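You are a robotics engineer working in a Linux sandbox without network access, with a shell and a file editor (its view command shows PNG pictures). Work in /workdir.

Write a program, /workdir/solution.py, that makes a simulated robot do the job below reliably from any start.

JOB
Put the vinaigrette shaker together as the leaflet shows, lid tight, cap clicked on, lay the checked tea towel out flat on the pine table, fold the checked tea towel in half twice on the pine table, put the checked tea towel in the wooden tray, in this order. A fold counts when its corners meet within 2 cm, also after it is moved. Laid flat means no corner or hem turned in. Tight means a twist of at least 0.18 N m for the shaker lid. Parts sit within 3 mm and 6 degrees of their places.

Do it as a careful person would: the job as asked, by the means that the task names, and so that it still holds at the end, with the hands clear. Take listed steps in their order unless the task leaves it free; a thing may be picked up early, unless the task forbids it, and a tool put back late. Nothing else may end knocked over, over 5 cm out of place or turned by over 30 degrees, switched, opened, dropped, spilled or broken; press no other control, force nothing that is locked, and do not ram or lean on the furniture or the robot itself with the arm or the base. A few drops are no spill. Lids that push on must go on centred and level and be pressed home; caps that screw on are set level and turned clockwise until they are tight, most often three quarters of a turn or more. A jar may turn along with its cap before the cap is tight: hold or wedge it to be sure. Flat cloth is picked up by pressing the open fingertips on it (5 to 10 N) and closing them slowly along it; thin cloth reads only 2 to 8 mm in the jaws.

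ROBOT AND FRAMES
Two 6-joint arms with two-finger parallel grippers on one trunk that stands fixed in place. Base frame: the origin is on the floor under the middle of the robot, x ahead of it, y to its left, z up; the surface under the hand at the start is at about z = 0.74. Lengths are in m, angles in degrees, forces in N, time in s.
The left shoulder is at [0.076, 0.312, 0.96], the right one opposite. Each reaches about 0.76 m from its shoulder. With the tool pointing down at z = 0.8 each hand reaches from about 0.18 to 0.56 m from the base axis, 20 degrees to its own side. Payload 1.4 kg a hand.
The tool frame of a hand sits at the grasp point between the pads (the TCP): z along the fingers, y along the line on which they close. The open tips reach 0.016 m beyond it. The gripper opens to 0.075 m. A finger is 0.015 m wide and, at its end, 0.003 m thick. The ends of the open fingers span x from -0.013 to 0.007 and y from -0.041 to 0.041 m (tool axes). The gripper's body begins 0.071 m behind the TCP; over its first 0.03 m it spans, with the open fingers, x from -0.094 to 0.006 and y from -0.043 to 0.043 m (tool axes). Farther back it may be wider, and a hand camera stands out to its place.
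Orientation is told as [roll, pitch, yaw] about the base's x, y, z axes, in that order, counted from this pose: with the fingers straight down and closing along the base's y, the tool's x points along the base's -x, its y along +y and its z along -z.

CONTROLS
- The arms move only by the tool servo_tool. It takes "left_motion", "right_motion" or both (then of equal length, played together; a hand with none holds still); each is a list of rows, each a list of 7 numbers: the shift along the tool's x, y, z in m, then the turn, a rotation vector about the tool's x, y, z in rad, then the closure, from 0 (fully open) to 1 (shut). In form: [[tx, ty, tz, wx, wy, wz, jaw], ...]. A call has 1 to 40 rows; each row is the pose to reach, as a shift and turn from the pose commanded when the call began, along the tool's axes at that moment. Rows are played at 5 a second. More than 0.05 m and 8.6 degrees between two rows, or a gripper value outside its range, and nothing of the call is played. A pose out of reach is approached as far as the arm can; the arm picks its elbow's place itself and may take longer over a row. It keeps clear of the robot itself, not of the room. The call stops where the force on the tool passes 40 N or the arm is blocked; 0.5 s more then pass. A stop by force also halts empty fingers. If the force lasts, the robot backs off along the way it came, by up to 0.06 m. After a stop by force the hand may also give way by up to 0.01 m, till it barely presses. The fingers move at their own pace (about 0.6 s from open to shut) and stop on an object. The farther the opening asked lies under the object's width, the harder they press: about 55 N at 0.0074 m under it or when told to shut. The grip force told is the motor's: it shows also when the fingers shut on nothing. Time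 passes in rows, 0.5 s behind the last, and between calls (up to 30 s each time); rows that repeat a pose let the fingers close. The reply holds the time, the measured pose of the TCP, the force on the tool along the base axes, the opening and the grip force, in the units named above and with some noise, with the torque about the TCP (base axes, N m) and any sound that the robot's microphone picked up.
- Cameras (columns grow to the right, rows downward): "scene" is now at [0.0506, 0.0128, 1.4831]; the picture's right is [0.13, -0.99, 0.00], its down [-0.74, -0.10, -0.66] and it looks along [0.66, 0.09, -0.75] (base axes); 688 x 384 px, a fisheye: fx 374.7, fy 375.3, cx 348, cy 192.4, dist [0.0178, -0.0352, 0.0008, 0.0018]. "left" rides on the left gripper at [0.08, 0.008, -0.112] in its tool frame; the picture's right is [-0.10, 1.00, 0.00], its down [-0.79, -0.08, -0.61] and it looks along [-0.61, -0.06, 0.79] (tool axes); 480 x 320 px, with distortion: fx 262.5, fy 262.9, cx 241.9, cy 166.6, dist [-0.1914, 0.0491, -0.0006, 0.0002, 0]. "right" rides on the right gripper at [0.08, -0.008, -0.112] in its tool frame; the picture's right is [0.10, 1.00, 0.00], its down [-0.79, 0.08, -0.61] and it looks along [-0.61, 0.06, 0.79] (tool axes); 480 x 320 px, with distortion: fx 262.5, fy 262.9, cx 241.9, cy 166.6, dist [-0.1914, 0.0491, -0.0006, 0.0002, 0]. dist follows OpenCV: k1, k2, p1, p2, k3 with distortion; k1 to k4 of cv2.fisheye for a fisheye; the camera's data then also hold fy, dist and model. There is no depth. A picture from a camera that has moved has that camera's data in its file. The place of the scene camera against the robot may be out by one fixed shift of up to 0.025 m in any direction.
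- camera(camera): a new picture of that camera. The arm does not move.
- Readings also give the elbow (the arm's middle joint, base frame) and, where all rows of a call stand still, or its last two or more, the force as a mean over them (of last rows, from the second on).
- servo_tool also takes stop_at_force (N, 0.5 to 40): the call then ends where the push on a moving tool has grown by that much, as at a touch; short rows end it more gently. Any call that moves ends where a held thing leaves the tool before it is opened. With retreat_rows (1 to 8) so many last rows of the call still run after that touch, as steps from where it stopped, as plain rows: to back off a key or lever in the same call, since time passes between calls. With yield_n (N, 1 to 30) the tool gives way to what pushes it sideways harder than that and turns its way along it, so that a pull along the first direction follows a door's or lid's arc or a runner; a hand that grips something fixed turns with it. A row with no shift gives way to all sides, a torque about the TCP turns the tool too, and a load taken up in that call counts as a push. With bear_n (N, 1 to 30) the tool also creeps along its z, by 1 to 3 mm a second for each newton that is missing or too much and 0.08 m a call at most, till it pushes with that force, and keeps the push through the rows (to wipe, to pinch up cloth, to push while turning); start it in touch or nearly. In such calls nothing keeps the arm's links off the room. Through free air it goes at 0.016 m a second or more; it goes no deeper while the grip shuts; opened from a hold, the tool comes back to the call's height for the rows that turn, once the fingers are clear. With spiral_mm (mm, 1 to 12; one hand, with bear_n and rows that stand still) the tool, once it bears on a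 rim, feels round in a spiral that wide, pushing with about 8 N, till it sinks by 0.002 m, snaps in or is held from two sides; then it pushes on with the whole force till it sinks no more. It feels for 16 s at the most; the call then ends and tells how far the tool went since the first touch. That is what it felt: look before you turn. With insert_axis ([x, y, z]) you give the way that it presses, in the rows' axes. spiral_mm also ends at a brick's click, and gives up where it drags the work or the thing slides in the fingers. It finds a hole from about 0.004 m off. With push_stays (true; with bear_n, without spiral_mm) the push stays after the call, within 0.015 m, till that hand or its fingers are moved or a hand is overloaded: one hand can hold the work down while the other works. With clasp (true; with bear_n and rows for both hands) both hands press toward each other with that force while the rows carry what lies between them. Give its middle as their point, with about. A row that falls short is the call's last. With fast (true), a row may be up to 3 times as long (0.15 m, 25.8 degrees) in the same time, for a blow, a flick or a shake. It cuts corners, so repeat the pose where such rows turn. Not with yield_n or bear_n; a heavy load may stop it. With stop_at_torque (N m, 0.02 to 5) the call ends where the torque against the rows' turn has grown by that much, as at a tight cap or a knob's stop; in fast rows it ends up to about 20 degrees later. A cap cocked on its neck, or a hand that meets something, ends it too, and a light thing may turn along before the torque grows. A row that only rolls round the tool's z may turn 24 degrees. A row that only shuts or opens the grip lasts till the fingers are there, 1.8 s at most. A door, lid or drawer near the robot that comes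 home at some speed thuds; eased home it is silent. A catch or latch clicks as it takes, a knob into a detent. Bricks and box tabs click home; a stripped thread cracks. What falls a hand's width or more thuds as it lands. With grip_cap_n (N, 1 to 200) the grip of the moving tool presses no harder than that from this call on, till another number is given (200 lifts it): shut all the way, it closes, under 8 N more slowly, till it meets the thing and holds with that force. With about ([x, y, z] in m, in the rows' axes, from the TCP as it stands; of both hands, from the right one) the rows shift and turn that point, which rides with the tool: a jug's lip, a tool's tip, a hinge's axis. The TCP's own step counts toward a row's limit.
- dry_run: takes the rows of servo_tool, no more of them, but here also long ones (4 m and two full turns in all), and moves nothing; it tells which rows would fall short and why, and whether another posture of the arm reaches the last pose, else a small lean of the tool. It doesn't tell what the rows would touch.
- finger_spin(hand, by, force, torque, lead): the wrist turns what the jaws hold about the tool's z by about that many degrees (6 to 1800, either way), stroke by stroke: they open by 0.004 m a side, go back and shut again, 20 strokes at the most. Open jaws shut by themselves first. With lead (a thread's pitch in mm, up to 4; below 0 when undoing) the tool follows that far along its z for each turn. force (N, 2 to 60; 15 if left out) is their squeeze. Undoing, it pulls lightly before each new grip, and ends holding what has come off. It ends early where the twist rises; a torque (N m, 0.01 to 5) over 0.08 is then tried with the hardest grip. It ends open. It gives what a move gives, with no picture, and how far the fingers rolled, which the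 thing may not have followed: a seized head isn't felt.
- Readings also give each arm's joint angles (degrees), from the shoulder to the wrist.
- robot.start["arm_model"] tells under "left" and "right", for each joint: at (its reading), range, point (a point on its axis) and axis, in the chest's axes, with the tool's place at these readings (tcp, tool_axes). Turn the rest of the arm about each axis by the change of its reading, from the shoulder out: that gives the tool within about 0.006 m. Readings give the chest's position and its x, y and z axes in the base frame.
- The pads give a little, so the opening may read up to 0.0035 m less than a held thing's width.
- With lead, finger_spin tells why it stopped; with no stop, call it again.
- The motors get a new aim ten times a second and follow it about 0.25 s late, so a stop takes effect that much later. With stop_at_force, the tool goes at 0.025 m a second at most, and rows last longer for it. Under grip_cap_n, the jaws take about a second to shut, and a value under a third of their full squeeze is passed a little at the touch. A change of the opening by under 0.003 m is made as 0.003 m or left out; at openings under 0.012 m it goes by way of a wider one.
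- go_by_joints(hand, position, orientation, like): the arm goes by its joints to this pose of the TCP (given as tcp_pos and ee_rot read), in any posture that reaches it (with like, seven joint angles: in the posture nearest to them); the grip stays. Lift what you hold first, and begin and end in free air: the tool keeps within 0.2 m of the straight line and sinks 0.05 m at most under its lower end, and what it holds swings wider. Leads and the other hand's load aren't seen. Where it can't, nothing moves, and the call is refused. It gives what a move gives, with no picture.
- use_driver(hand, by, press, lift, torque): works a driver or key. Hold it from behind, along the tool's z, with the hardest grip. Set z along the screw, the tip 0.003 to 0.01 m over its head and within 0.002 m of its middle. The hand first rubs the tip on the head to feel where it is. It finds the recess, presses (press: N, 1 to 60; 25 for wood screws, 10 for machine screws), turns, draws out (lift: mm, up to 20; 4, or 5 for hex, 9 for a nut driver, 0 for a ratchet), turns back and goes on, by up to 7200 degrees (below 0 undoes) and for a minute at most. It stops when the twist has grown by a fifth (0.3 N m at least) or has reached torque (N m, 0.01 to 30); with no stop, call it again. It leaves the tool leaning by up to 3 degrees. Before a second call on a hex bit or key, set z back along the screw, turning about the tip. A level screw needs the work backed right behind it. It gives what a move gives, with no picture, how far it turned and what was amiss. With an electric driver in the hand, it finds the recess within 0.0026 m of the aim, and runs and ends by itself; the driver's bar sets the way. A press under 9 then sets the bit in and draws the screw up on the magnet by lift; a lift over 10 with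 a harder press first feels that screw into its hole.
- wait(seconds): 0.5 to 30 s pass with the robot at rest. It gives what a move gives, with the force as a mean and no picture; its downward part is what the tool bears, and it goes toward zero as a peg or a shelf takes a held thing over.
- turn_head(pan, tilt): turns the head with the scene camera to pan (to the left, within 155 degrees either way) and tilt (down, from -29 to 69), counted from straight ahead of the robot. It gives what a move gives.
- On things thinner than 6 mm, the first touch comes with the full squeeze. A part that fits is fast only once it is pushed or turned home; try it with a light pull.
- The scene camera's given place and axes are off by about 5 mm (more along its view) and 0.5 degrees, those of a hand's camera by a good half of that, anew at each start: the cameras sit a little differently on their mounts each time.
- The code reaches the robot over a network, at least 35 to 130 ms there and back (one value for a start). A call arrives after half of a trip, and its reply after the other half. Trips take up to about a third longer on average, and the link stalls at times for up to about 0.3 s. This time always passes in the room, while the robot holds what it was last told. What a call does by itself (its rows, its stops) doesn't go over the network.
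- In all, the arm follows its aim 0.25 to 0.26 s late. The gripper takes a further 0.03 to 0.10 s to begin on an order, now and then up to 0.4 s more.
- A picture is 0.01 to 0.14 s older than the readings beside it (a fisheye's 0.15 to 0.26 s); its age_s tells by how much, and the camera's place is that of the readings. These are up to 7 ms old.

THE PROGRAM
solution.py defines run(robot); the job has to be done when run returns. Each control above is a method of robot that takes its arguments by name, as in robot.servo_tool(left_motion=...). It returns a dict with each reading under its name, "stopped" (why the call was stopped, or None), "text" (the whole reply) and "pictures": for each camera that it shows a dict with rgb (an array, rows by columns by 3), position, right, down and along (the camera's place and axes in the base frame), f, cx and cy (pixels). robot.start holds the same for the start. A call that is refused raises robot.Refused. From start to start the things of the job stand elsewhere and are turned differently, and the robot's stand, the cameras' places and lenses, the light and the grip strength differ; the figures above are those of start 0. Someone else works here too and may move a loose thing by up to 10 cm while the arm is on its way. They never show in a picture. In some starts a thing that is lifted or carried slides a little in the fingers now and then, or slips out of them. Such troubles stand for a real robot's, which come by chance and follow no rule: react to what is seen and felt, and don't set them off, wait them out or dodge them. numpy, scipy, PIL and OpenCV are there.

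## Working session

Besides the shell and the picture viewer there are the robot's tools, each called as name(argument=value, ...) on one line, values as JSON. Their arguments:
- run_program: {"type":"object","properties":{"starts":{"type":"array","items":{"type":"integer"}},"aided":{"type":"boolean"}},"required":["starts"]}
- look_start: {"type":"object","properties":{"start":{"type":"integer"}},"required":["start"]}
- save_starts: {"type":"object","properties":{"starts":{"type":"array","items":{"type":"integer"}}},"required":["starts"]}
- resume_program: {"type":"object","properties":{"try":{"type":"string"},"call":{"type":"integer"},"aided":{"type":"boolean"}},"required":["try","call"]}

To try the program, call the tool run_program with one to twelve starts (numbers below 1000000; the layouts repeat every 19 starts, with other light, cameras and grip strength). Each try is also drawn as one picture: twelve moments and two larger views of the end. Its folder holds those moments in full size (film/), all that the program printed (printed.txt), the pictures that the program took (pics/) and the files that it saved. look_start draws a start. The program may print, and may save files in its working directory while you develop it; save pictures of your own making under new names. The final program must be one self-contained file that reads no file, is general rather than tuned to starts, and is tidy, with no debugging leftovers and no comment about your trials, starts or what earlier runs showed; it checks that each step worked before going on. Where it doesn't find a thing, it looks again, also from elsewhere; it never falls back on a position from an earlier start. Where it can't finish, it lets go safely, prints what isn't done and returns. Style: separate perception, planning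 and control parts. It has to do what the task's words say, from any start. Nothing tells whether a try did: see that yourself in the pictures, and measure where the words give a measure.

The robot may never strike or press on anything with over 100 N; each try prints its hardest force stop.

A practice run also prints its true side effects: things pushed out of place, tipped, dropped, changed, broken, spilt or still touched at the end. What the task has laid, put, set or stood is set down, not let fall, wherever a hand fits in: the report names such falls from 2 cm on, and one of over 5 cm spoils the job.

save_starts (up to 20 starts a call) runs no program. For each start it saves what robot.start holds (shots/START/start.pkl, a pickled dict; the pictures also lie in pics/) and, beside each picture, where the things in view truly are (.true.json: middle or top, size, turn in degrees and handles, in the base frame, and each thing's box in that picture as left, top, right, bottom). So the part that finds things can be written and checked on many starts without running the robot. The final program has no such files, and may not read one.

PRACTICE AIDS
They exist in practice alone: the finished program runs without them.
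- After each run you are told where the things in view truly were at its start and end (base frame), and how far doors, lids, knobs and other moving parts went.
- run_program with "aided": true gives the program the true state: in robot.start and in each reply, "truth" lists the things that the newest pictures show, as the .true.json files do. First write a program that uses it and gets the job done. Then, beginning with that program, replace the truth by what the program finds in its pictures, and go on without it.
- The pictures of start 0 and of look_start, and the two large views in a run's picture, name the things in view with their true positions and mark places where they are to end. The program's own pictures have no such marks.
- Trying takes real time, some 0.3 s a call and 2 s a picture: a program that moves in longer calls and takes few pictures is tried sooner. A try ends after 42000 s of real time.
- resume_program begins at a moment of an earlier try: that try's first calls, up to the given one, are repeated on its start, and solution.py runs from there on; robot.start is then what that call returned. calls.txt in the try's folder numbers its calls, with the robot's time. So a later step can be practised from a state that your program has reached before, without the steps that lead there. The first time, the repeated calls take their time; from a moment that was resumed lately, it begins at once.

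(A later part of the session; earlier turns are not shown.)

View /workdir/view/a.png

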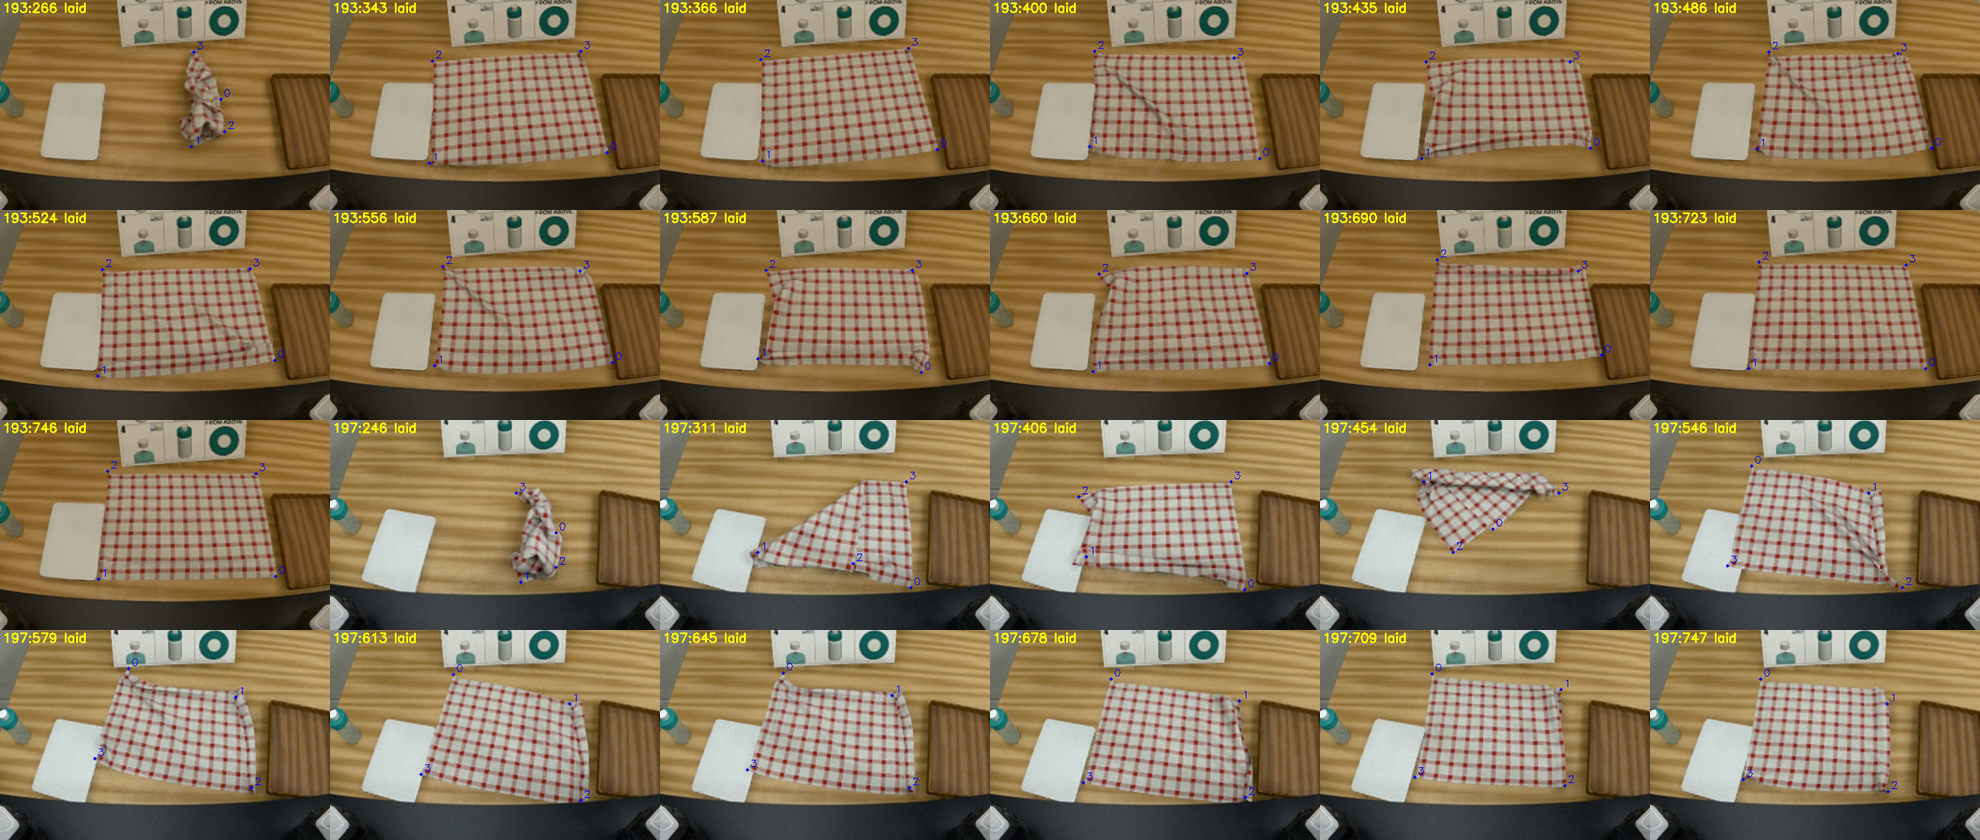

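```bash
cd /workdir/dev; cat > w3.py <<'E'
"""w3.py cols scale RUN:n,n,n ... : scene views at these calls, ortho"""
from env import *
ims=[]
for a in sys.argv[3:]:
    r,ns=a.split(':'); r=glob.glob(f'/workdir/runs/{r.replace("_","_start")}')[0].split('/')[-1]; L=load_log(r)
    for n in map(int,ns.split(',')):
        v=[v for v in L['views'] if v.fisheye and v.call<=n][-1]
        from v9 import mark
        im=cv2.resize(mark(v)[120:340,190:520],(660,440),interpolation=cv2.INTER_CUBIC)
        cv2.putText(im,f"{r[9:]}:{v.call}",(4,24),0,0.9,(255,255,0),2); ims.append(im)
show(ims,int(sys.argv[1]),float(sys.argv[2]))
E
python3 w3.py 5 0.6 136_190:373,406 136_191:377,624 136_192:403,749 136_194:391,662,760,784,818 136_200:380,674 136_201:356 136_204:329,453,589,612 136_205:325,357,392,433,471,807
```

```text
(no output)
```

View /workdir/view/a.png

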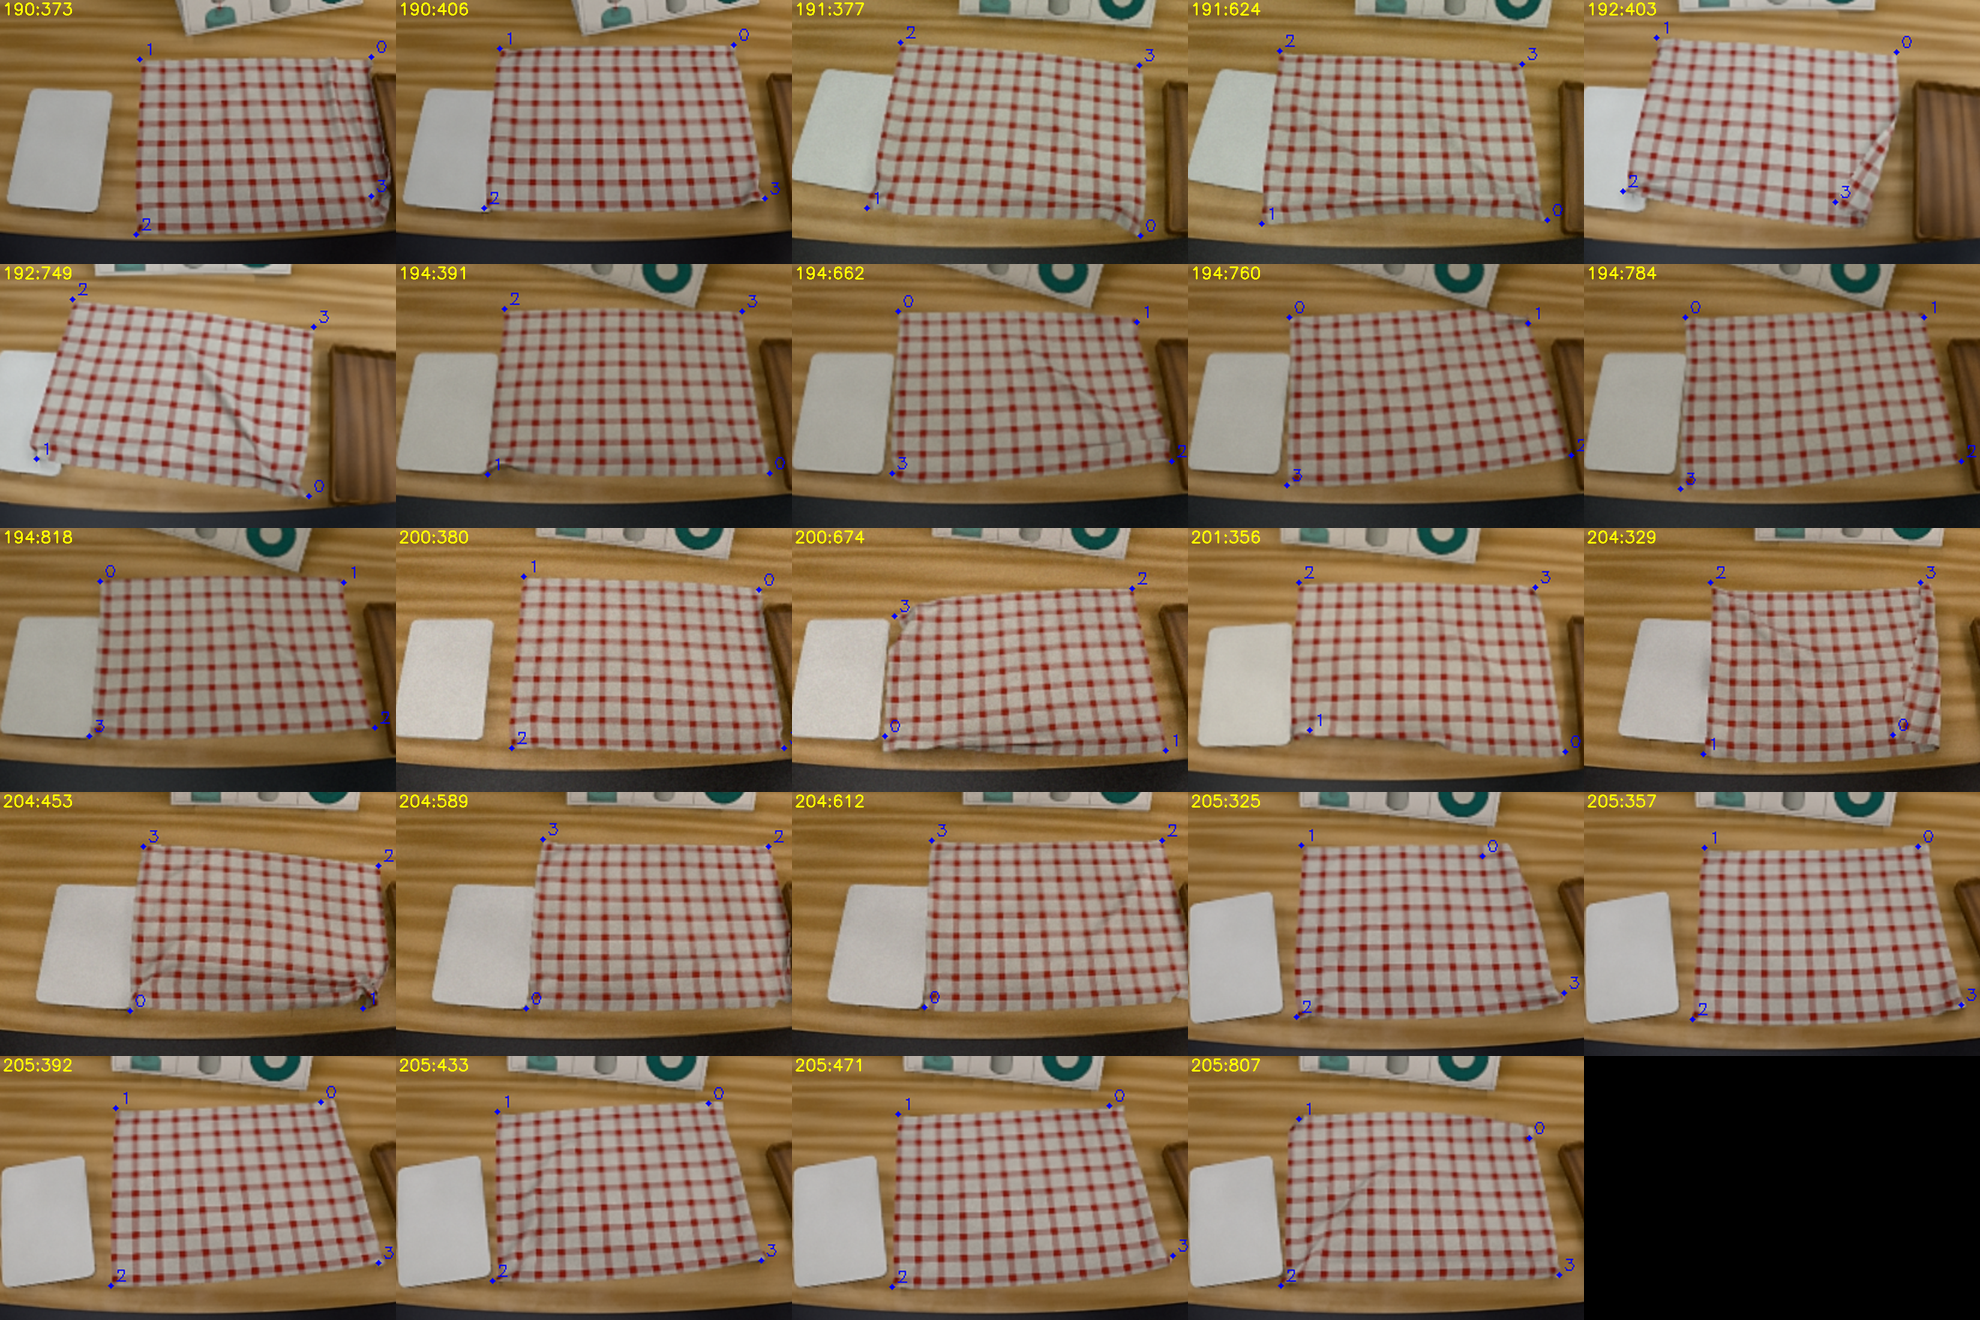

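```bash
cd /workdir/dev; grep -E " (hang|landed|laid|pass|pinched|stretched) " ../runs/136_start205/trace.txt | sed -n 1,36p | cut -c1-220;  grep -E " (hang|landed|laid|pass|pinched|stretched) " ../runs/136_start194/trace.txt | tail -22 | cut -c1-220; python3 w2.py 136_start205,136_start194 hang 5 0.7
```

```text
[249] laid 0 open 0.17 top 0.823 [ 0.426 -0.178  0.741] [ 0.28  -0.075  0.741] [ 0.32 -0.17  0.75] [ 0.581 -0.079  0.741]
[259] pinched [('right', 0.0022, 48, 32, 'holds c3 at [11.  8.  3.]')]
[275] pinched [('left', 0.0018, -110, 24, 'holds c1 at [-1. 19. -6.]')]
[290] stretched 0.3826 0.6226 0.6133 3.301 open 0.19 top 1.105 [ 0.249 -0.13   0.879] [0.202 0.248 1.085] [0.23  0.014 0.845] [ 0.254 -0.391  1.082]
[305] pinched [('left', 0.0022, -34, 8, 'holds c2 at [-14.  12.   9.]')]
[313] stretched 0.3607 0.4607 0.4481 3.139 open 0.09 top 1.156 [ 0.51  -0.215  0.849] [0.532 0.152 0.808] [0.517 0.17  1.118] [ 0.566 -0.296  1.127]
[315] hang [[566, -208, 108], [605, 158, 67], [574, 176, 373], [612, -291, 388]] []
[317] landed [[554, -201, 1], [576, 164, 11], [244, 153, 32], [272, -310, 0]] []
[325] laid 0 open 0.88 top 0.767 [ 0.555 -0.201  0.741] [0.576 0.163 0.751] [0.231 0.145 0.751] [ 0.264 -0.318  0.741]
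[339] pinched [('left', 0.0018, 46, 25, 'holds c1 at [ 5.  1. 23.]'), ('right', 0.0018, -48, 16, 'holds c0 at [ 1. 41.  1.]')]
[339] pass 1 blunt 45
[344] stretched 0.3835 0.4235 0.404 4.807 open 0.1 top 1.123 [ 0.288 -0.301  1.085] [0.213 0.135 1.121] [0.233 0.131 0.778] [ 0.196 -0.334  0.774]
[346] hang [[233, -301, 349], [172, 131, 379], [200, 128, 39], [187, -342, 35]] []
[348] landed [[581, -289, 1], [552, 139, 37], [224, 147, 5], [241, -316, 1]] []
[357] laid 0 open 0.91 top 0.77 [ 0.582 -0.29   0.741] [0.571 0.15  0.751] [0.227 0.147 0.746] [ 0.242 -0.316  0.741]
[374] pinched [('left', 0.0022, -43, 24, 'holds c2 at [-8. 11.  2.]'), ('right', 0.0022, 66, 7, 'holds c3 at [-15.   0. -18.]')]
[374] pass -1 astride 45
[379] stretched 0.4219 0.4619 0.4369 3.039 open 0.08 top 1.128 [ 0.568 -0.29   0.803] [0.546 0.161 0.791] [0.525 0.161 1.097] [ 0.562 -0.283  1.085]
[381] hang [[631, -283, 65], [621, 165, 51], [589, 166, 353], [612, -278, 347]] []
[383] landed [[600, -264, 3], [587, 169, 10], [237, 153, 14], [249, -292, 5]] []
[392] laid 0 open 0.93 top 0.756 [ 0.599 -0.263  0.744] [0.579 0.16  0.75 ] [0.225 0.142 0.742] [ 0.251 -0.32   0.741]
[414] pinched [('left', 0.0032, -40, 23, 'holds c2 at [-12.  16.   2.]'), ('right', 0.0025, 45, 7, 'holds c3 at [ 1. -0. -9.]')]
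[414] pass -1 astride 45
[420] stretched 0.4306 0.4906 0.4563 3.024 open 0.08 top 1.139 [ 0.553 -0.245  0.793] [0.556 0.196 0.819] [0.522 0.18  1.094] [ 0.565 -0.286  1.103]
[422] hang [[607, -237, 50], [640, 202, 83], [584, 186, 351], [616, -277, 359]] []
[425] landed [[600, -245, 1], [569, 190, 10], [239, 168, 23], [267, -306, 0]] []
[433] laid 0 open 0.91 top 0.755 [ 0.6   -0.245  0.741] [0.57  0.189 0.75 ] [0.23  0.166 0.745] [ 0.258 -0.295  0.741]
[454] pinched [('left', 0.0018, 47, 17, 'holds c1 at [ 7.  4. 21.]'), ('right', 0.0022, -46, 33, 'holds c0 at [-5.  7. -3.]')]
[454] pass 1 blunt 45
[458] stretched 0.4212 0.4412 0.436 4.001 open 0.11 top 1.117 [ 0.23  -0.287  1.104] [0.214 0.153 1.11 ] [0.195 0.142 0.769] [ 0.215 -0.326  0.781]
[460] hang [[171, -294, 361], [170, 148, 375], [163, 146, 36], [185, -323, 37]] []
[462] landed [[567, -270, 17], [554, 165, 34], [224, 161, 2], [264, -327, 1]] []
[471] laid 0 open 0.93 top 0.756 [ 0.592 -0.256  0.741] [0.567 0.178 0.748] [0.221 0.16  0.743] [ 0.265 -0.327  0.741]
[486] pinched [('left', 0.0029, -41, 24, 'holds c2 at [-12.  15.  -3.]'), ('right', 0.0018, 63, 1, 'holds c3 at [ 3.  3. -8.]')]
[486] pass -1 blunt 90
[491] stretched 0.4355 0.4755 0.4342 4.585 open 0.08 top 1.144 [ 0.566 -0.235  0.809] [0.542 0.206 0.833] [0.521 0.152 1.09 ] [ 0.564 -0.272  1.114]
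[684] hang [[194, 153, 362], [159, -298, 352], [183, -308, 44], [158, 177, 52]] []
[686] landed [[580, 150, 11], [546, -303, 5], [251, -335, 1], [247, 156, 14]] []
[695] laid 0 open 0.91 top 0.76 [0.579 0.148 0.741] [ 0.577 -0.324  0.747] [ 0.274 -0.349  0.741] [0.256 0.135 0.754]
[711] pinched [('left', 0.0022, -42, 23, 'holds c3 at [ 1.  0. 13.]'), ('right', 0.0022, 72, 9, 'holds c2 at [ -1. -10.  -1.]')]
[711] pass -1 astride 90
[715] stretched 0.4333 0.4533 0.4431 3.165 open 0.09 top 1.126 [0.502 0.162 0.792] [ 0.532 -0.32   0.799] [ 0.508 -0.296  1.097] [0.498 0.146 1.118]
[717] hang [[558, 141, 57], [601, -335, 89], [567, -295, 377], [562, 146, 378]] []
[719] landed [[550, 184, 1], [556, -310, 1], [262, -295, 20], [253, 142, 31]] []
[728] laid 0 open 0.83 top 0.762 [0.548 0.182 0.741] [ 0.554 -0.307  0.741] [ 0.254 -0.308  0.76 ] [0.278 0.155 0.752]
[742] pinched [('left', 0.0024, 52, 2, 'holds c0 at [ 7. 14.  1.]'), ('right', 0.0019, -42, 8, 'holds c1 at [ 10. -13.  -7.]')]
[742] pass 1 astride 45
[747] stretched 0.4347 0.4747 0.463 3.535 open 0.14 top 1.111 [0.224 0.172 1.099] [ 0.235 -0.309  1.081] [ 0.229 -0.32   0.801] [0.194 0.169 0.788]
[749] hang [[169, 171, 361], [181, -309, 342], [165, -316, 59], [165, 176, 55]] []
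[751] landed [[549, 169, 12], [540, -301, 1], [256, -348, 3], [211, 148, 5]] []
[760] laid 0 open 0.95 top 0.762 [0.559 0.176 0.741] [ 0.547 -0.311  0.741] [ 0.259 -0.346  0.743] [0.215 0.148 0.745]
[784] laid 0 open 0.96 top 0.755 [0.558 0.177 0.741] [ 0.562 -0.314  0.741] [ 0.248 -0.332  0.745] [0.21  0.153 0.746]
[799] pinched [('left', 0.0019, -43, 38, 'holds c3 at [-16.   3.   7.]'), ('right', 0.0024, 46, 8, 'holds c2 at [-11. -15.  -3.]')]
[799] pass -1 astride 45
[805] stretched 0.4269 0.4869 0.457 4.34 open 0.1 top 1.122 [0.526 0.159 0.79 ] [ 0.528 -0.33   0.817] [ 0.497 -0.319  1.1  ] [0.499 0.15  1.094]
[807] hang [[594, 163, 55], [599, -326, 81], [559, -315, 358], [561, 151, 356]] []
[809] landed [[553, 177, 6], [558, -320, 1], [243, -312, 15], [241, 153, 18]] []
[818] laid 0 open 0.92 top 0.754 [0.553 0.178 0.746] [ 0.557 -0.319  0.741] [ 0.245 -0.324  0.747] [0.236 0.166 0.749]
13
```

View /workdir/view/a.png

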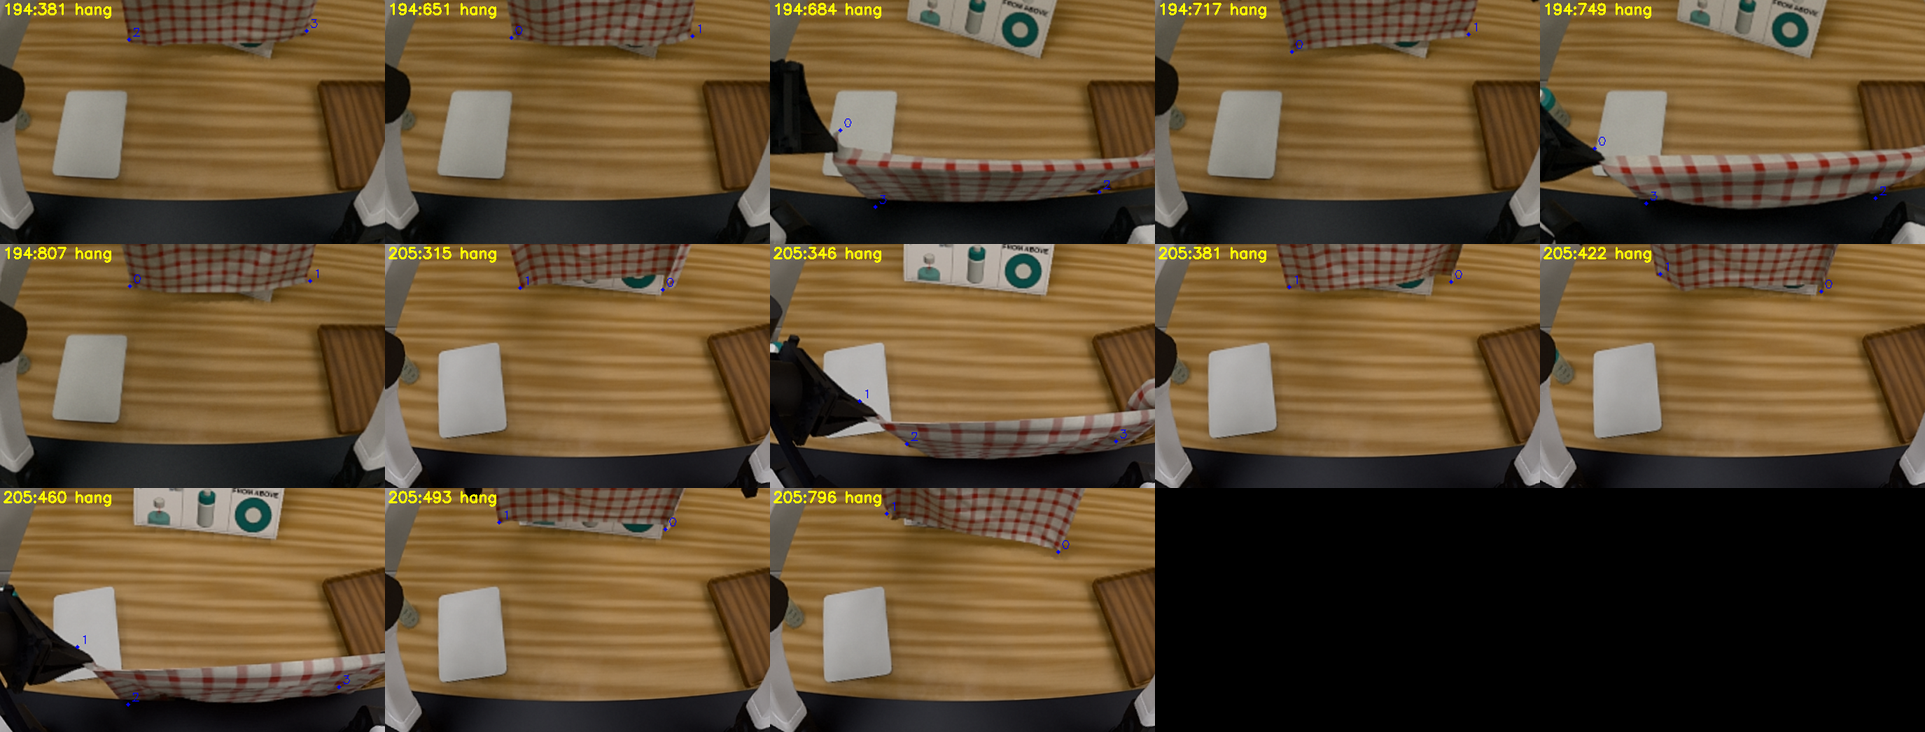

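```bash
cd /workdir/runs; t(){ awk -F'[][]' -v a=$2 -v b=$3 '($2>=a && $2<=b) || (p && $0 !~ /^\[/){print; p=1; next}{p=0}' 136_start$1/trace.txt | grep -v -E "settle|checkpoint" | cut -c1-230; echo; }; t 201 356 412; t 205 520 530;  t 192 815 835; t 204 611 613
```

```text
[356] laid 0 open 0.93 top 0.758 [ 0.211 -0.314  0.75 ] [0.264 0.126 0.741] [0.572 0.168 0.741] [ 0.556 -0.319  0.748]
[356] flat? 108 [349, 500] [339, 471] 27 [1, 0, 1, 0] -1 241 sides [443, 311, 487, 345] diag [602, 532] open 0.93 top 0.758
[356] hem 1 True 487 480 89 [(102, {2: [7, 4, 1]}), (117, {3: [-5, -4, 8]})]
[357] aim left [-0.5 -1.3 -1.1  1.7  3.2  0.8]
[358] corner left 102 True (95, [1, -1, 0], {2: [6, 5, 1]})
[359] corner right 117 False (115, [-1, 4, 0], {3: [-4, -8, 8]})
[364] pressed [([-3, 1, -2], (12.2)), ([-3, 1, -3], (8.0))]
[366] level [[-21, 19, -10]]
[370] pinched [('left', 0.0024, 46, 17, 'holds c2 at [21. 20. 18.]'), ('right', 0.0, -49, 2, 'holds c3 at [ 28. -19.   2.]')]
[371]    > right hand out of reach, approached as far as the arm can: row 1 (row 1: the arm can't take that pose from this posture; short by 0.0 m and 3.0 degrees)
[372] aim right [-0.6  3.7 -8.   5.9 -0.3 -0.4]
[373] aim right [-0.9 -1.3  3.6 -1.7  0.3 -1. ]
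[374] aim right [ 0.3  0.6 -4.   1.3  0.5  0.3]
[375] corner right 117 False (108, [7, 13, 0], {3: [1, -7, 6]})
[380] pressed [([-3, 1, -3], (10.8))]
[382] level [[-32, -17, -6]]
[385] pinched [('right', 0.0027, -33, 3, 'holds c3 at [ 21. -26.   9.]')]
[385] pass 1 blunt 45
[385] carry 0.229 [(18, 18, 47, 0), (2, 2, -33, 0)]
[386] carry 0.224 [(27, 27, 41, 0), (40, 40, -49, 0)]
[387] aim left [ 1.8 -1.3  4.3 -3.6 -1.   1.5]
[387] aim right [ 4.8  0.7  0.8 -1.8 -2.3  2.3]
[387] carry 0.286 [(28, 28, 41, 0), (40, 40, -49, 0)]
[388] carry 0.297 [(28, 28, 41, 0), (40, 40, -49, 0)]
[390] stretched 0.398 0.438 0.4235 3.986 open 0.15 top 1.122 [ 0.224 -0.319  0.798] [0.216 0.162 0.807] [0.265 0.16  1.12 ] [ 0.215 -0.306  1.111]
[390] carry 0.3 [(34, 34, 41, 0), (41, 41, -42, 0)]
[391] aim right [167.  -16.6  -2.  -71.3 -12.7 172.5]
[392] hang [[182, -317, 57], [166, 165, 66], [208, 164, 374], [174, -304, 374]] []
[392] carry 0.195 [(33, 33, 41, 0), (34, 10, -49, 0)]
[393]    > right hand out of reach, approached as far as the arm can: row 1 (row 1: joint 4 at its end (1 is at the shoulder); short by 0.008 m and 3.0 degrees)
[394] landed [[180, -325, 53], [168, 158, 52], [214, 161, 361], [171, -305, 368]] []
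[394] TROUBLE 819 a pose is out of the right arm's reach ['lay_out', 'press', 'straight']
[394] carry 0.237 [(31, 1, 40, 0), (40, 0, -41, 0)]
[395]    > right hand out of reach, approached as far as the arm can: row 1 (row 1: joint 4 at its end (1 is at the shoulder); short by 0.016 m and 6.0 degrees)
[397]    > right hand out of reach, approached as far as the arm can: row 1 (row 1: joint 4 at its end (1 is at the shoulder); short by 0.024 m and 7.0 degrees)
[399]    > right hand out of reach, approached as far as the arm can: row 1 (row 1: joint 4 at its end (1 is at the shoulder); short by 0.025 m and 8.0 degrees)
[401]    > right hand out of reach, approached as far as the arm can: row 1 (row 1: joint 4 at its end (1 is at the shoulder); short by 0.026 m and 8.0 degrees)
[403] aim left [-3.   0.1  1.9  0.9 -0.9 -2.1]
[404] laid 0 open 0.24 top 0.802 [ 0.177 -0.187  0.741] [0.177 0.238 0.741] [0.195 0.261 0.741] [ 0.235 -0.037  0.741]
[405]    > right hand out of reach, approached as far as the arm can: row 1 (row 1: joint 4 at its end (1 is at the shoulder); short by 0.038 m and 8.0 degrees)
[405] TROUBLE 838 the arm fell short of its way ['take_corners', 'hover', 'follow']
[407]    > right hand out of reach, approached as far as the arm can: row 1 (row 1: joint 4 at its end (1 is at the shoulder); short by 0.035 m and 8.0 degrees)
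[409]    > right hand out of reach, approached as far as the arm can: row 1 (row 1: joint 4 at its end (1 is at the shoulder); short by 0.026 m and 8.0 degrees)
[411]    > right hand out of reach, approached as far as the arm can: row 1 (row 1: joint 4 at its end (1 is at the shoulder); short by 0.027 m and 8.0 degrees)
[412] laid 0 open 0.24 top 0.802 [ 0.177 -0.187  0.741] [0.177 0.238 0.741] [0.195 0.261 0.741] [ 0.235 -0.037  0.741]

[521] corner left 86 True (83, [12, -7, 0], {1: [2, 4, 6]})
[525] pressed [([-2, 1, -1], (10.3))]
[525] level [[-3]]
[528] pinched [('left', 0.0022, 47, 8, 'holds c1 at [27. 22.  2.]')]
[528] pass 1 blunt 45
[528] carry 0.199 [(10, 10, 47, 0), (26, 26, -42, 0)]
[529] TROUBLE 1121 <<run_path>.Arm object at 0x7fb6b97ed1d0> ['lay_out', 'stretch', 'abreast']
[529] Traceback (most recent call last):
  File "solution.py", line 3188, in spread
    if passes < 6 and (side := self.lay_again(cloth, -side)):
                               ~~~~~~~~~~~~~~^^^^^^^^^^^^^^
  File "solution.py", line 3130, in lay_again
    self.lay_out(each)
    ~~~~~~~~~~~~^^^^^^
  File "solution.py", line 3107, in lay_out
    span = self.stretch((way[0][0] + 0.06 * side, way[0][1]), trailing)
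  File "solution.py", line 3027, in stretch
    self.abreast([station], wanted, trailing, free=wanted == span)
    ~~~~~~~~~~~~^^^^^^^^^^^^^^^^^^^^^^^^^^^^^^^^^^^^^^^^^^^^^^^^^^
  File "solution.py", line 3018, in abreast
    self.carry({arm: [self.station(arm, *station, span, trailing) for station in stations] for arm in self.rig.arms},
                      ~~~~~~~~~~~~^^^^^^^^^^^^^^^^^^^^^^^^^^^^^^^
  File "solution.py", line 3010, in station
    station = self.grips[arm].station(self.place.at(along, arm.side * span / 2, TABLE + height), self.place.yaw - arm.side * (90 - trailing))
              ~~~~~~~~~~^^^^^
KeyError: <<run_path>.Arm object at 0x7fb6b97ed1d0>


[815] laid 0 open 0.99 top 0.755 [ 0.208 -0.211  0.741] [0.258 0.278 0.748] [0.613 0.248 0.744] [ 0.559 -0.245  0.744]
[815] flat? 111 [358, 497] [348, 487] 39 [1, 1, 1, 0, 0, 1] -6 232 sides [492, 356, 496, 353] diag [612, 603] open 0.99 top 0.755
[815] hem -1 False 503 494 82 [(77, {1: [-19, -2, 8]}), (85, {0: [1, -3, 1]})]
[817] corner left 77 True (92, [-21, -6, 0], {1: [1, 4, 8]})
[818] corner right 85 True (85, [-4, -5, 0], {0: [5, 2, 1]})
[824] pressed [([3, -1, 0], (9.8)), ([2, 0, 13], (9.2))]
[825] level [[-18, -1], [13, 7]]
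[829] pinched [('left', 0.0065, -44, 7, 'holds c1 at [-3. 16. -4.]'), ('right', 0.0025, 42, 41, 'holds c0 at [-13.  -6. -19.]')]
[829] pass -1 astride 45
[829] carry 0.159 [(7, 6, -44, 0), (41, 41, 43, 0)]
[830] carry 0.175 [(43, 43, -51, 0), (37, 37, 38, 0)]
[831]    > stopped in row 15 (left hand): the held thing left the tool; the commanded pose is now the measured one
[831] TROUBLE 1825 the left hand has no hold on the towel ['lay_out', 'stretch', 'abreast']
[835] carry 0.249 [(23, 3, 38, 0)]

[612] laid 0 open 0.96 top 0.755 [0.236 0.098 0.753] [ 0.235 -0.376  0.747] [ 0.591 -0.389  0.741] [0.582 0.102 0.745]
[612] flat? 111 [358, 496] [346, 485] 9 [0, 1, 1, 1] 1 235 sides [474, 356, 491, 346] diag [603, 591] open 0.96 top 0.755
[612] flat 1350 [13 7 1 5] [474 356 491 346] [603 591] 0.96 0.755
[612] TROUBLE 1350 the towel's edge is out of reach ['take_middle', 'press_ridges', 'approach']
```

```bash
cd /workdir/dev; cat src/40_control.py
```

```text
# ======================================================================================
# Control
# ======================================================================================

class Arm:
    """One arm: its calibration, its last reading, and the aim that its servo holds."""

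    def __init__(self, name, start):
        self.name = name
        self.side = 1 if name == "left" else -1
        self.chain = Chain(self.side)
        self.errors = np.zeros(9)
        self.read(start)
        self.rated_mount = self.chain.forward(self.q).inverse().then(camera_pose(start["pictures"][name]))
        self.mount = self.rated_mount
        self.aim, self.goal = self.q.copy(), self.q.copy()
        self.course = np.zeros(6)
        self.trim = np.zeros((2, 6))
        self.unsure = np.ones(6, bool)
        self.gap = self.opening
        self.load = np.zeros(3)

    def read(self, reply):
        axes = Rotation.from_euler("xyz", reply[self.name + "_ee_rot"], degrees=True).as_matrix()
        self.q = self.chain.inverse(Pose(vec(reply[self.name + "_tcp_pos"]), axes @ FINGERS_DOWN))
        self.force = vec(reply.get(self.name + "_mean force", reply[self.name + "_force"]))
        self.torque = vec(reply[self.name + "_torque"])
        self.opening = reply[self.name + "_opening"]

    @property
    def pose(self):
        return self.chain.true_pose(self.q, self.errors)

    @property
    def target(self):
        """The pose that the arm was last sent to."""
        return self.chain.true_pose(self.goal, self.errors)

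    def joints_for(self, pose):
        return self.chain.reading_for(pose, self.errors)

    def margin(self, pose):
        return self.chain.margin(self.joints_for(pose))

    def outward(self, point):
        """The bearing of a point from this arm's base."""
        return bearing(point - self.chain.base)

    def lead(self, q, course):
        """What the aim has to be ahead by for joints that move the way of `course`."""
        trim = np.where(course > 0, self.trim[0], self.trim[1])
        return course * self.chain.play(q) + abs(course) * trim

    def learn(self, run_in):
        """After a move through free air, takes in how far the joints really trailed."""
        moved = (run_in * self.course > 0.5) & (abs(self.course) > 0.99)
        miss = np.where(moved, self.aim - self.q - self.lead(self.q, self.course), 0)
        astray = self.unsure | (abs(miss) > 1)
        self.aim = self.aim - np.where(astray, miss, 0)
        for row, way in enumerate((self.course > 0, self.course < 0)):
            self.trim[row] = np.clip(self.trim[row] + np.where(way & ~astray, 0.7 * miss, 0), -1, 1)
        self.unsure &= ~moved

    def check_aim(self):
        """Long moves magnify small errors. Where the joints trail by more than friction explains, the aim is set right."""
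        aim = self.q + self.lead(self.q, self.course) + self.chain.deflection(self.q, self.load)
        if abs(self.aim - aim).max() > 3 and norm(self.force + self.load) < 5:
            trace("aim", self.name, (self.aim - aim).round(1))  #DBG
            self.aim = aim
            self.unsure[:] = True

    def lose_aim(self):
        """The robot has set a new aim by itself: it is guessed from the force on the tool."""
        self.aim = self.q + self.chain.deflection(self.q, -self.force * (norm(self.force) > 4))
        self.goal = self.q.copy()
        self.course, self.load = np.zeros(6), np.zeros(3)
        self.unsure[:] = True


@dataclass
class Step:
    """One row for one arm: joint angles, the opening, and the force that the tool pushes with."""
    q: np.ndarray
    gap: float
    push: np.ndarray


class Rig:
    """Moves the arms to true poses and takes pictures with true camera poses."""

    ROW_SHIFT, ROW_TURN = 0.048, 8.3
    PATIENCE = 1700

    def __init__(self, robot):
        self.robot = robot
        self.left, self.right = self.arms = Arm("left", robot.start), Arm("right", robot.start)
        self.scene_error = np.zeros(6)
        self.sounds, self.time = [], 0.0
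        RIG[0] = self  #DBG

    def other(self, arm):
        return self.left if arm is self.right else self.right

    def call(self, name, **arguments):
        try:
            reply = getattr(self.robot, name)(**arguments)
        except self.robot.Refused as refusal:
            raise Trouble(f"a call was refused: {refusal}") from refusal
        self.time = reply["time"]
        for arm in self.arms:
            arm.read(reply)
        self.sounds += [line for line in reply["text"].splitlines() if line.startswith("heard")]
        return reply

    def has_time(self, seconds=0):
        return self.time + seconds < self.PATIENCE

    def look(self, arm=None):
        """A picture by this arm's camera, or by the scene camera."""
        name = arm.name if arm else "scene"
        picture = self.robot.camera(camera=name)["pictures"][name]
        if arm is None:
            return View(picture, corrected(camera_pose(picture), self.scene_error))
        arm.q = arm.chain.inverse(camera_pose(picture).then(arm.rated_mount.inverse()))
        return View(picture, arm.pose.then(arm.mount), arm.q, arm.pose)

    def play(self, tracks, hold=2, free=True, **options):
        """Plays tracks of equal length, {arm: [Step]}. Tells whether a stop asked for in `options` came."""
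        rows = {arm: self._rows(arm, steps + steps[-1:] * hold) for arm, steps in tracks.items()}
        rows = self._refined(rows)
        count = len(next(iter(rows.values()))) - 1
        for first in range(0, count, 40):
            batch = {arm: track[first:first + 41] for arm, track in rows.items()}
            motions = {arm.name + "_motion": self._relative(arm, track) for arm, track in batch.items()}
            for arm, track in batch.items():
                arm.aim, arm.course, step = track[-1]
                arm.goal, arm.gap, arm.load = step.q, step.gap, step.push
            if self._servo(list(batch), motions, options):
                return True
            for arm, track in batch.items():
                if free:
                    arm.check_aim()
                if "bear_n" in options:
                    arm.lose_aim()
                elif free and hold and first + 40 >= count and not arm.load.any() and norm(arm.force) < 4:
                    arm.learn(arm.goal - track[max(len(track) - hold - 5, 0)][2].q)
        return False

    def _servo(self, arms, motions, options):
        reply = self.call("servo_tool", **motions, **options)
        stopped = reply["stopped"]
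        if stopped or "out of reach" in reply["text"]:
            for arm in arms:
                arm.lose_aim()
        if max(map(float, re.findall(r"short by ([\d.]+) m", reply["text"])), default=0) > 0.012:
            raise Trouble("the arm fell short of its way")
        if stopped and "left the tool" in stopped:
            raise Dropped(stopped)
        if stopped and not {"stop_at_force", "stop_at_torque"} & set(options):
            raise Trouble(f"the arm was stopped: {stopped}")
        return bool(stopped)

    @staticmethod
    def _rows(arm, steps):
        """The aims that make the soft, sticky joints pass through the steps."""
        rows, course, last = [(arm.aim, arm.course, Step(arm.goal, arm.gap, arm.load))], arm.course, arm.goal
        for step in steps:
            course = np.clip(course + (step.q - last) / 0.06, -1, 1)
            last = step.q
            aim = step.q + arm.lead(step.q, course) + arm.chain.deflection(step.q, step.push)
            rows.append((np.clip(aim, Chain.LOW + 0.5, Chain.HIGH - 0.5), course, step))
        return rows

    def _refined(self, rows):
        """Splits rows that are longer than the servo takes."""
        parts = 1
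        for arm, track in rows.items():
            poses = [arm.chain.forward(row[0]) for row in track]
            sizes = [max(norm(b.p - a.p) / self.ROW_SHIFT, norm(rotvec_of(a.R.T @ b.R)) / self.ROW_TURN)
                     for a, b in zip(poses, poses[1:])]
            parts = np.maximum(parts, np.ceil(sizes)).astype(int)
        return {arm: track[:1] + [(a[0] + (b[0] - a[0]) * k / n, b[1], b[2])
                                  for a, b, n in zip(track, track[1:], parts) for k in range(1, n + 1)]
                for arm, track in rows.items()}

    def _relative(self, arm, track):
        origin = arm.chain.forward(track[0][0]).inverse()
        rows = []
        for aim, _, step in track[1:]:
            pose = origin.then(arm.chain.forward(aim))
            closure = min(max(1 - step.gap / WIDEST, 0), 1)
            rows.append(vec(pose.p, np.radians(rotvec_of(pose.R)), closure).tolist())
        return rows

    def follow(self, routes, pace=0.03, gap=None, push=None, least=1, **options):
        """Takes the arms together along {arm: [Pose]}, by their joints from pose to pose."""
        knots = {}
        for arm, poses in routes.items():
            usable = {0: arm.goal, **{k: q for k, q in enumerate(map(arm.joints_for, poses), 1) if arm.chain.margin(q) >= 0}}
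            if len(poses) not in usable:
                raise Trouble(f"a pose is out of the {arm.name} arm's reach")
            knots[arm] = np.array([np.interp(range(len(poses) + 1), list(usable), column) for column in zip(*usable.values())]).T
        lengths = np.max([[self._length(arm, a, b, pace) for a, b in zip(q, q[1:])]
                          for arm, q in knots.items()], axis=0)
        marks = np.r_[0, np.cumsum(lengths + 1e-6)]
        count = max(least, math.ceil(marks[-1]) + (marks[-1] > 2))
        shares = np.arange(1, count + 1) / count
        places = marks[-1] * (shares - 0.06 * np.sin(2 * np.pi * shares))
        tracks = {}
        for arm, q in knots.items():
            joints = np.array([np.interp(places, marks, column) for column in q.T]).T
            end_gap = arm.gap if gap is None else gap
            end_push = np.zeros(3) if push is None else push[arm]
            tracks[arm] = [Step(row, arm.gap + (end_gap - arm.gap) * share, arm.load + (end_push - arm.load) * share)
                           for row, share in zip(joints, shares)]
        return self.play(tracks, **options)

    @staticmethod
    def _length(arm, a, b, pace):
        """The number of rows that the way between two postures takes."""
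        poses = [arm.chain.forward(a + (b - a) * share) for share in (0, 0.5, 1)]
        return sum(max(norm(v.p - u.p) / pace, norm(rotvec_of(u.R.T @ v.R)) / 5.8) for u, v in zip(poses, poses[1:]))

    def straight(self, goals, **options):
        """Takes the tools together in straight lines to {arm: Pose}."""
        count = max(math.ceil(max(norm(pose.p - arm.target.p) / 0.02, norm(rotvec_of(arm.target.R.T @ pose.R)) / 8))
                    for arm, pose in goals.items()) or 1
        return self.follow({arm: [arm.target.toward(pose, k / count) for k in range(1, count + 1)]
                            for arm, pose in goals.items()}, **options)

    def settle(self, goals, within=0.001, tries=6, way=-UP):
        """Works off what friction has left between the tools and {arm: Pose}, across `way`.

        Tiny moves stick and slip, so the joints back off and ease in again, from the side that
        suits a further move along `way`.
        """
        for attempt in range(tries + 1):
            tracks = {}
            for arm, pose in goals.items():
                wanted, error = arm.joints_for(pose), pose.p - arm.pose.p
                if norm(error - 0.7 * way * (error @ way)) > within * (1 + attempt / 8) or abs(wanted - arm.q).max() > 1:
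                    run_in = wanted - arm.joints_for(pose.shifted(-0.008 * way))
                    run_in = np.where(run_in < -0.1, -1, 1) * np.clip(abs(run_in), 0.8, 2)
                    tracks[arm] = [Step(wanted - run_in * share, arm.gap, np.zeros(3))
                                   for share in (1.0, 1.1, 1.1, 1.1, 1.03, 0.55, 0.22, 0.07, 0)]
            trace("settle", [round(1000 * norm((pose.p - arm.pose.p)[:2]), 1) for arm, pose in goals.items()], level=2)  #DBG
            if not tracks or attempt == tries:
                break
            self.play(tracks)

    def nudge(self, goals):
        """Moves the aims of pressing tools a little, by just as much as takes their targets to {arm: Pose}."""
        motions = {}
        for arm, pose in goals.items():
            change = arm.joints_for(pose) - arm.goal
            track = [(arm.aim + change * share, arm.course, Step(arm.goal, arm.gap, arm.load)) for share in (0, 1, 1, 1, 1)]
            arm.aim, arm.goal = arm.aim + change, arm.goal + change
            motions[arm.name + "_motion"] = self._relative(arm, track)
        self._servo(list(goals), motions, {})

    def grip(self, arms, gap, rows=1, hold=2, **options):
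        """Sets the opening while the arms keep their aims."""
        motions = {}
        for arm in arms:
            gaps = np.linspace(arm.gap, gap, rows + 1)[1:].tolist() + [gap] * hold
            motions[arm.name + "_motion"] = [[0.0] * 6 + [min(max(1 - g / WIDEST, 0), 1)] for g in gaps]
            arm.gap = gap
        self._servo(arms, motions, options)

    def relax(self, *arms):
        """Stops pushing, where the tools are."""
        self.follow({arm: [arm.pose] for arm in arms}, least=3, free=False)

    def travel(self, arm, pose, height=OVERHEAD, **options):
        """Goes up, over everything at this height, and down to a pose; short ways stay as low as their ends."""
        if norm((pose.p - arm.target.p)[:2]) < 0.02:
            height = max(pose.p[2], arm.target.p[2])
        if arm.target.p[2] < height - 0.02:
            top = overhead(arm, arm.target, height)
            self.straight({arm: top}, hold=0)
        self.follow({arm: [overhead(arm, pose, height), pose]}, **options)
```

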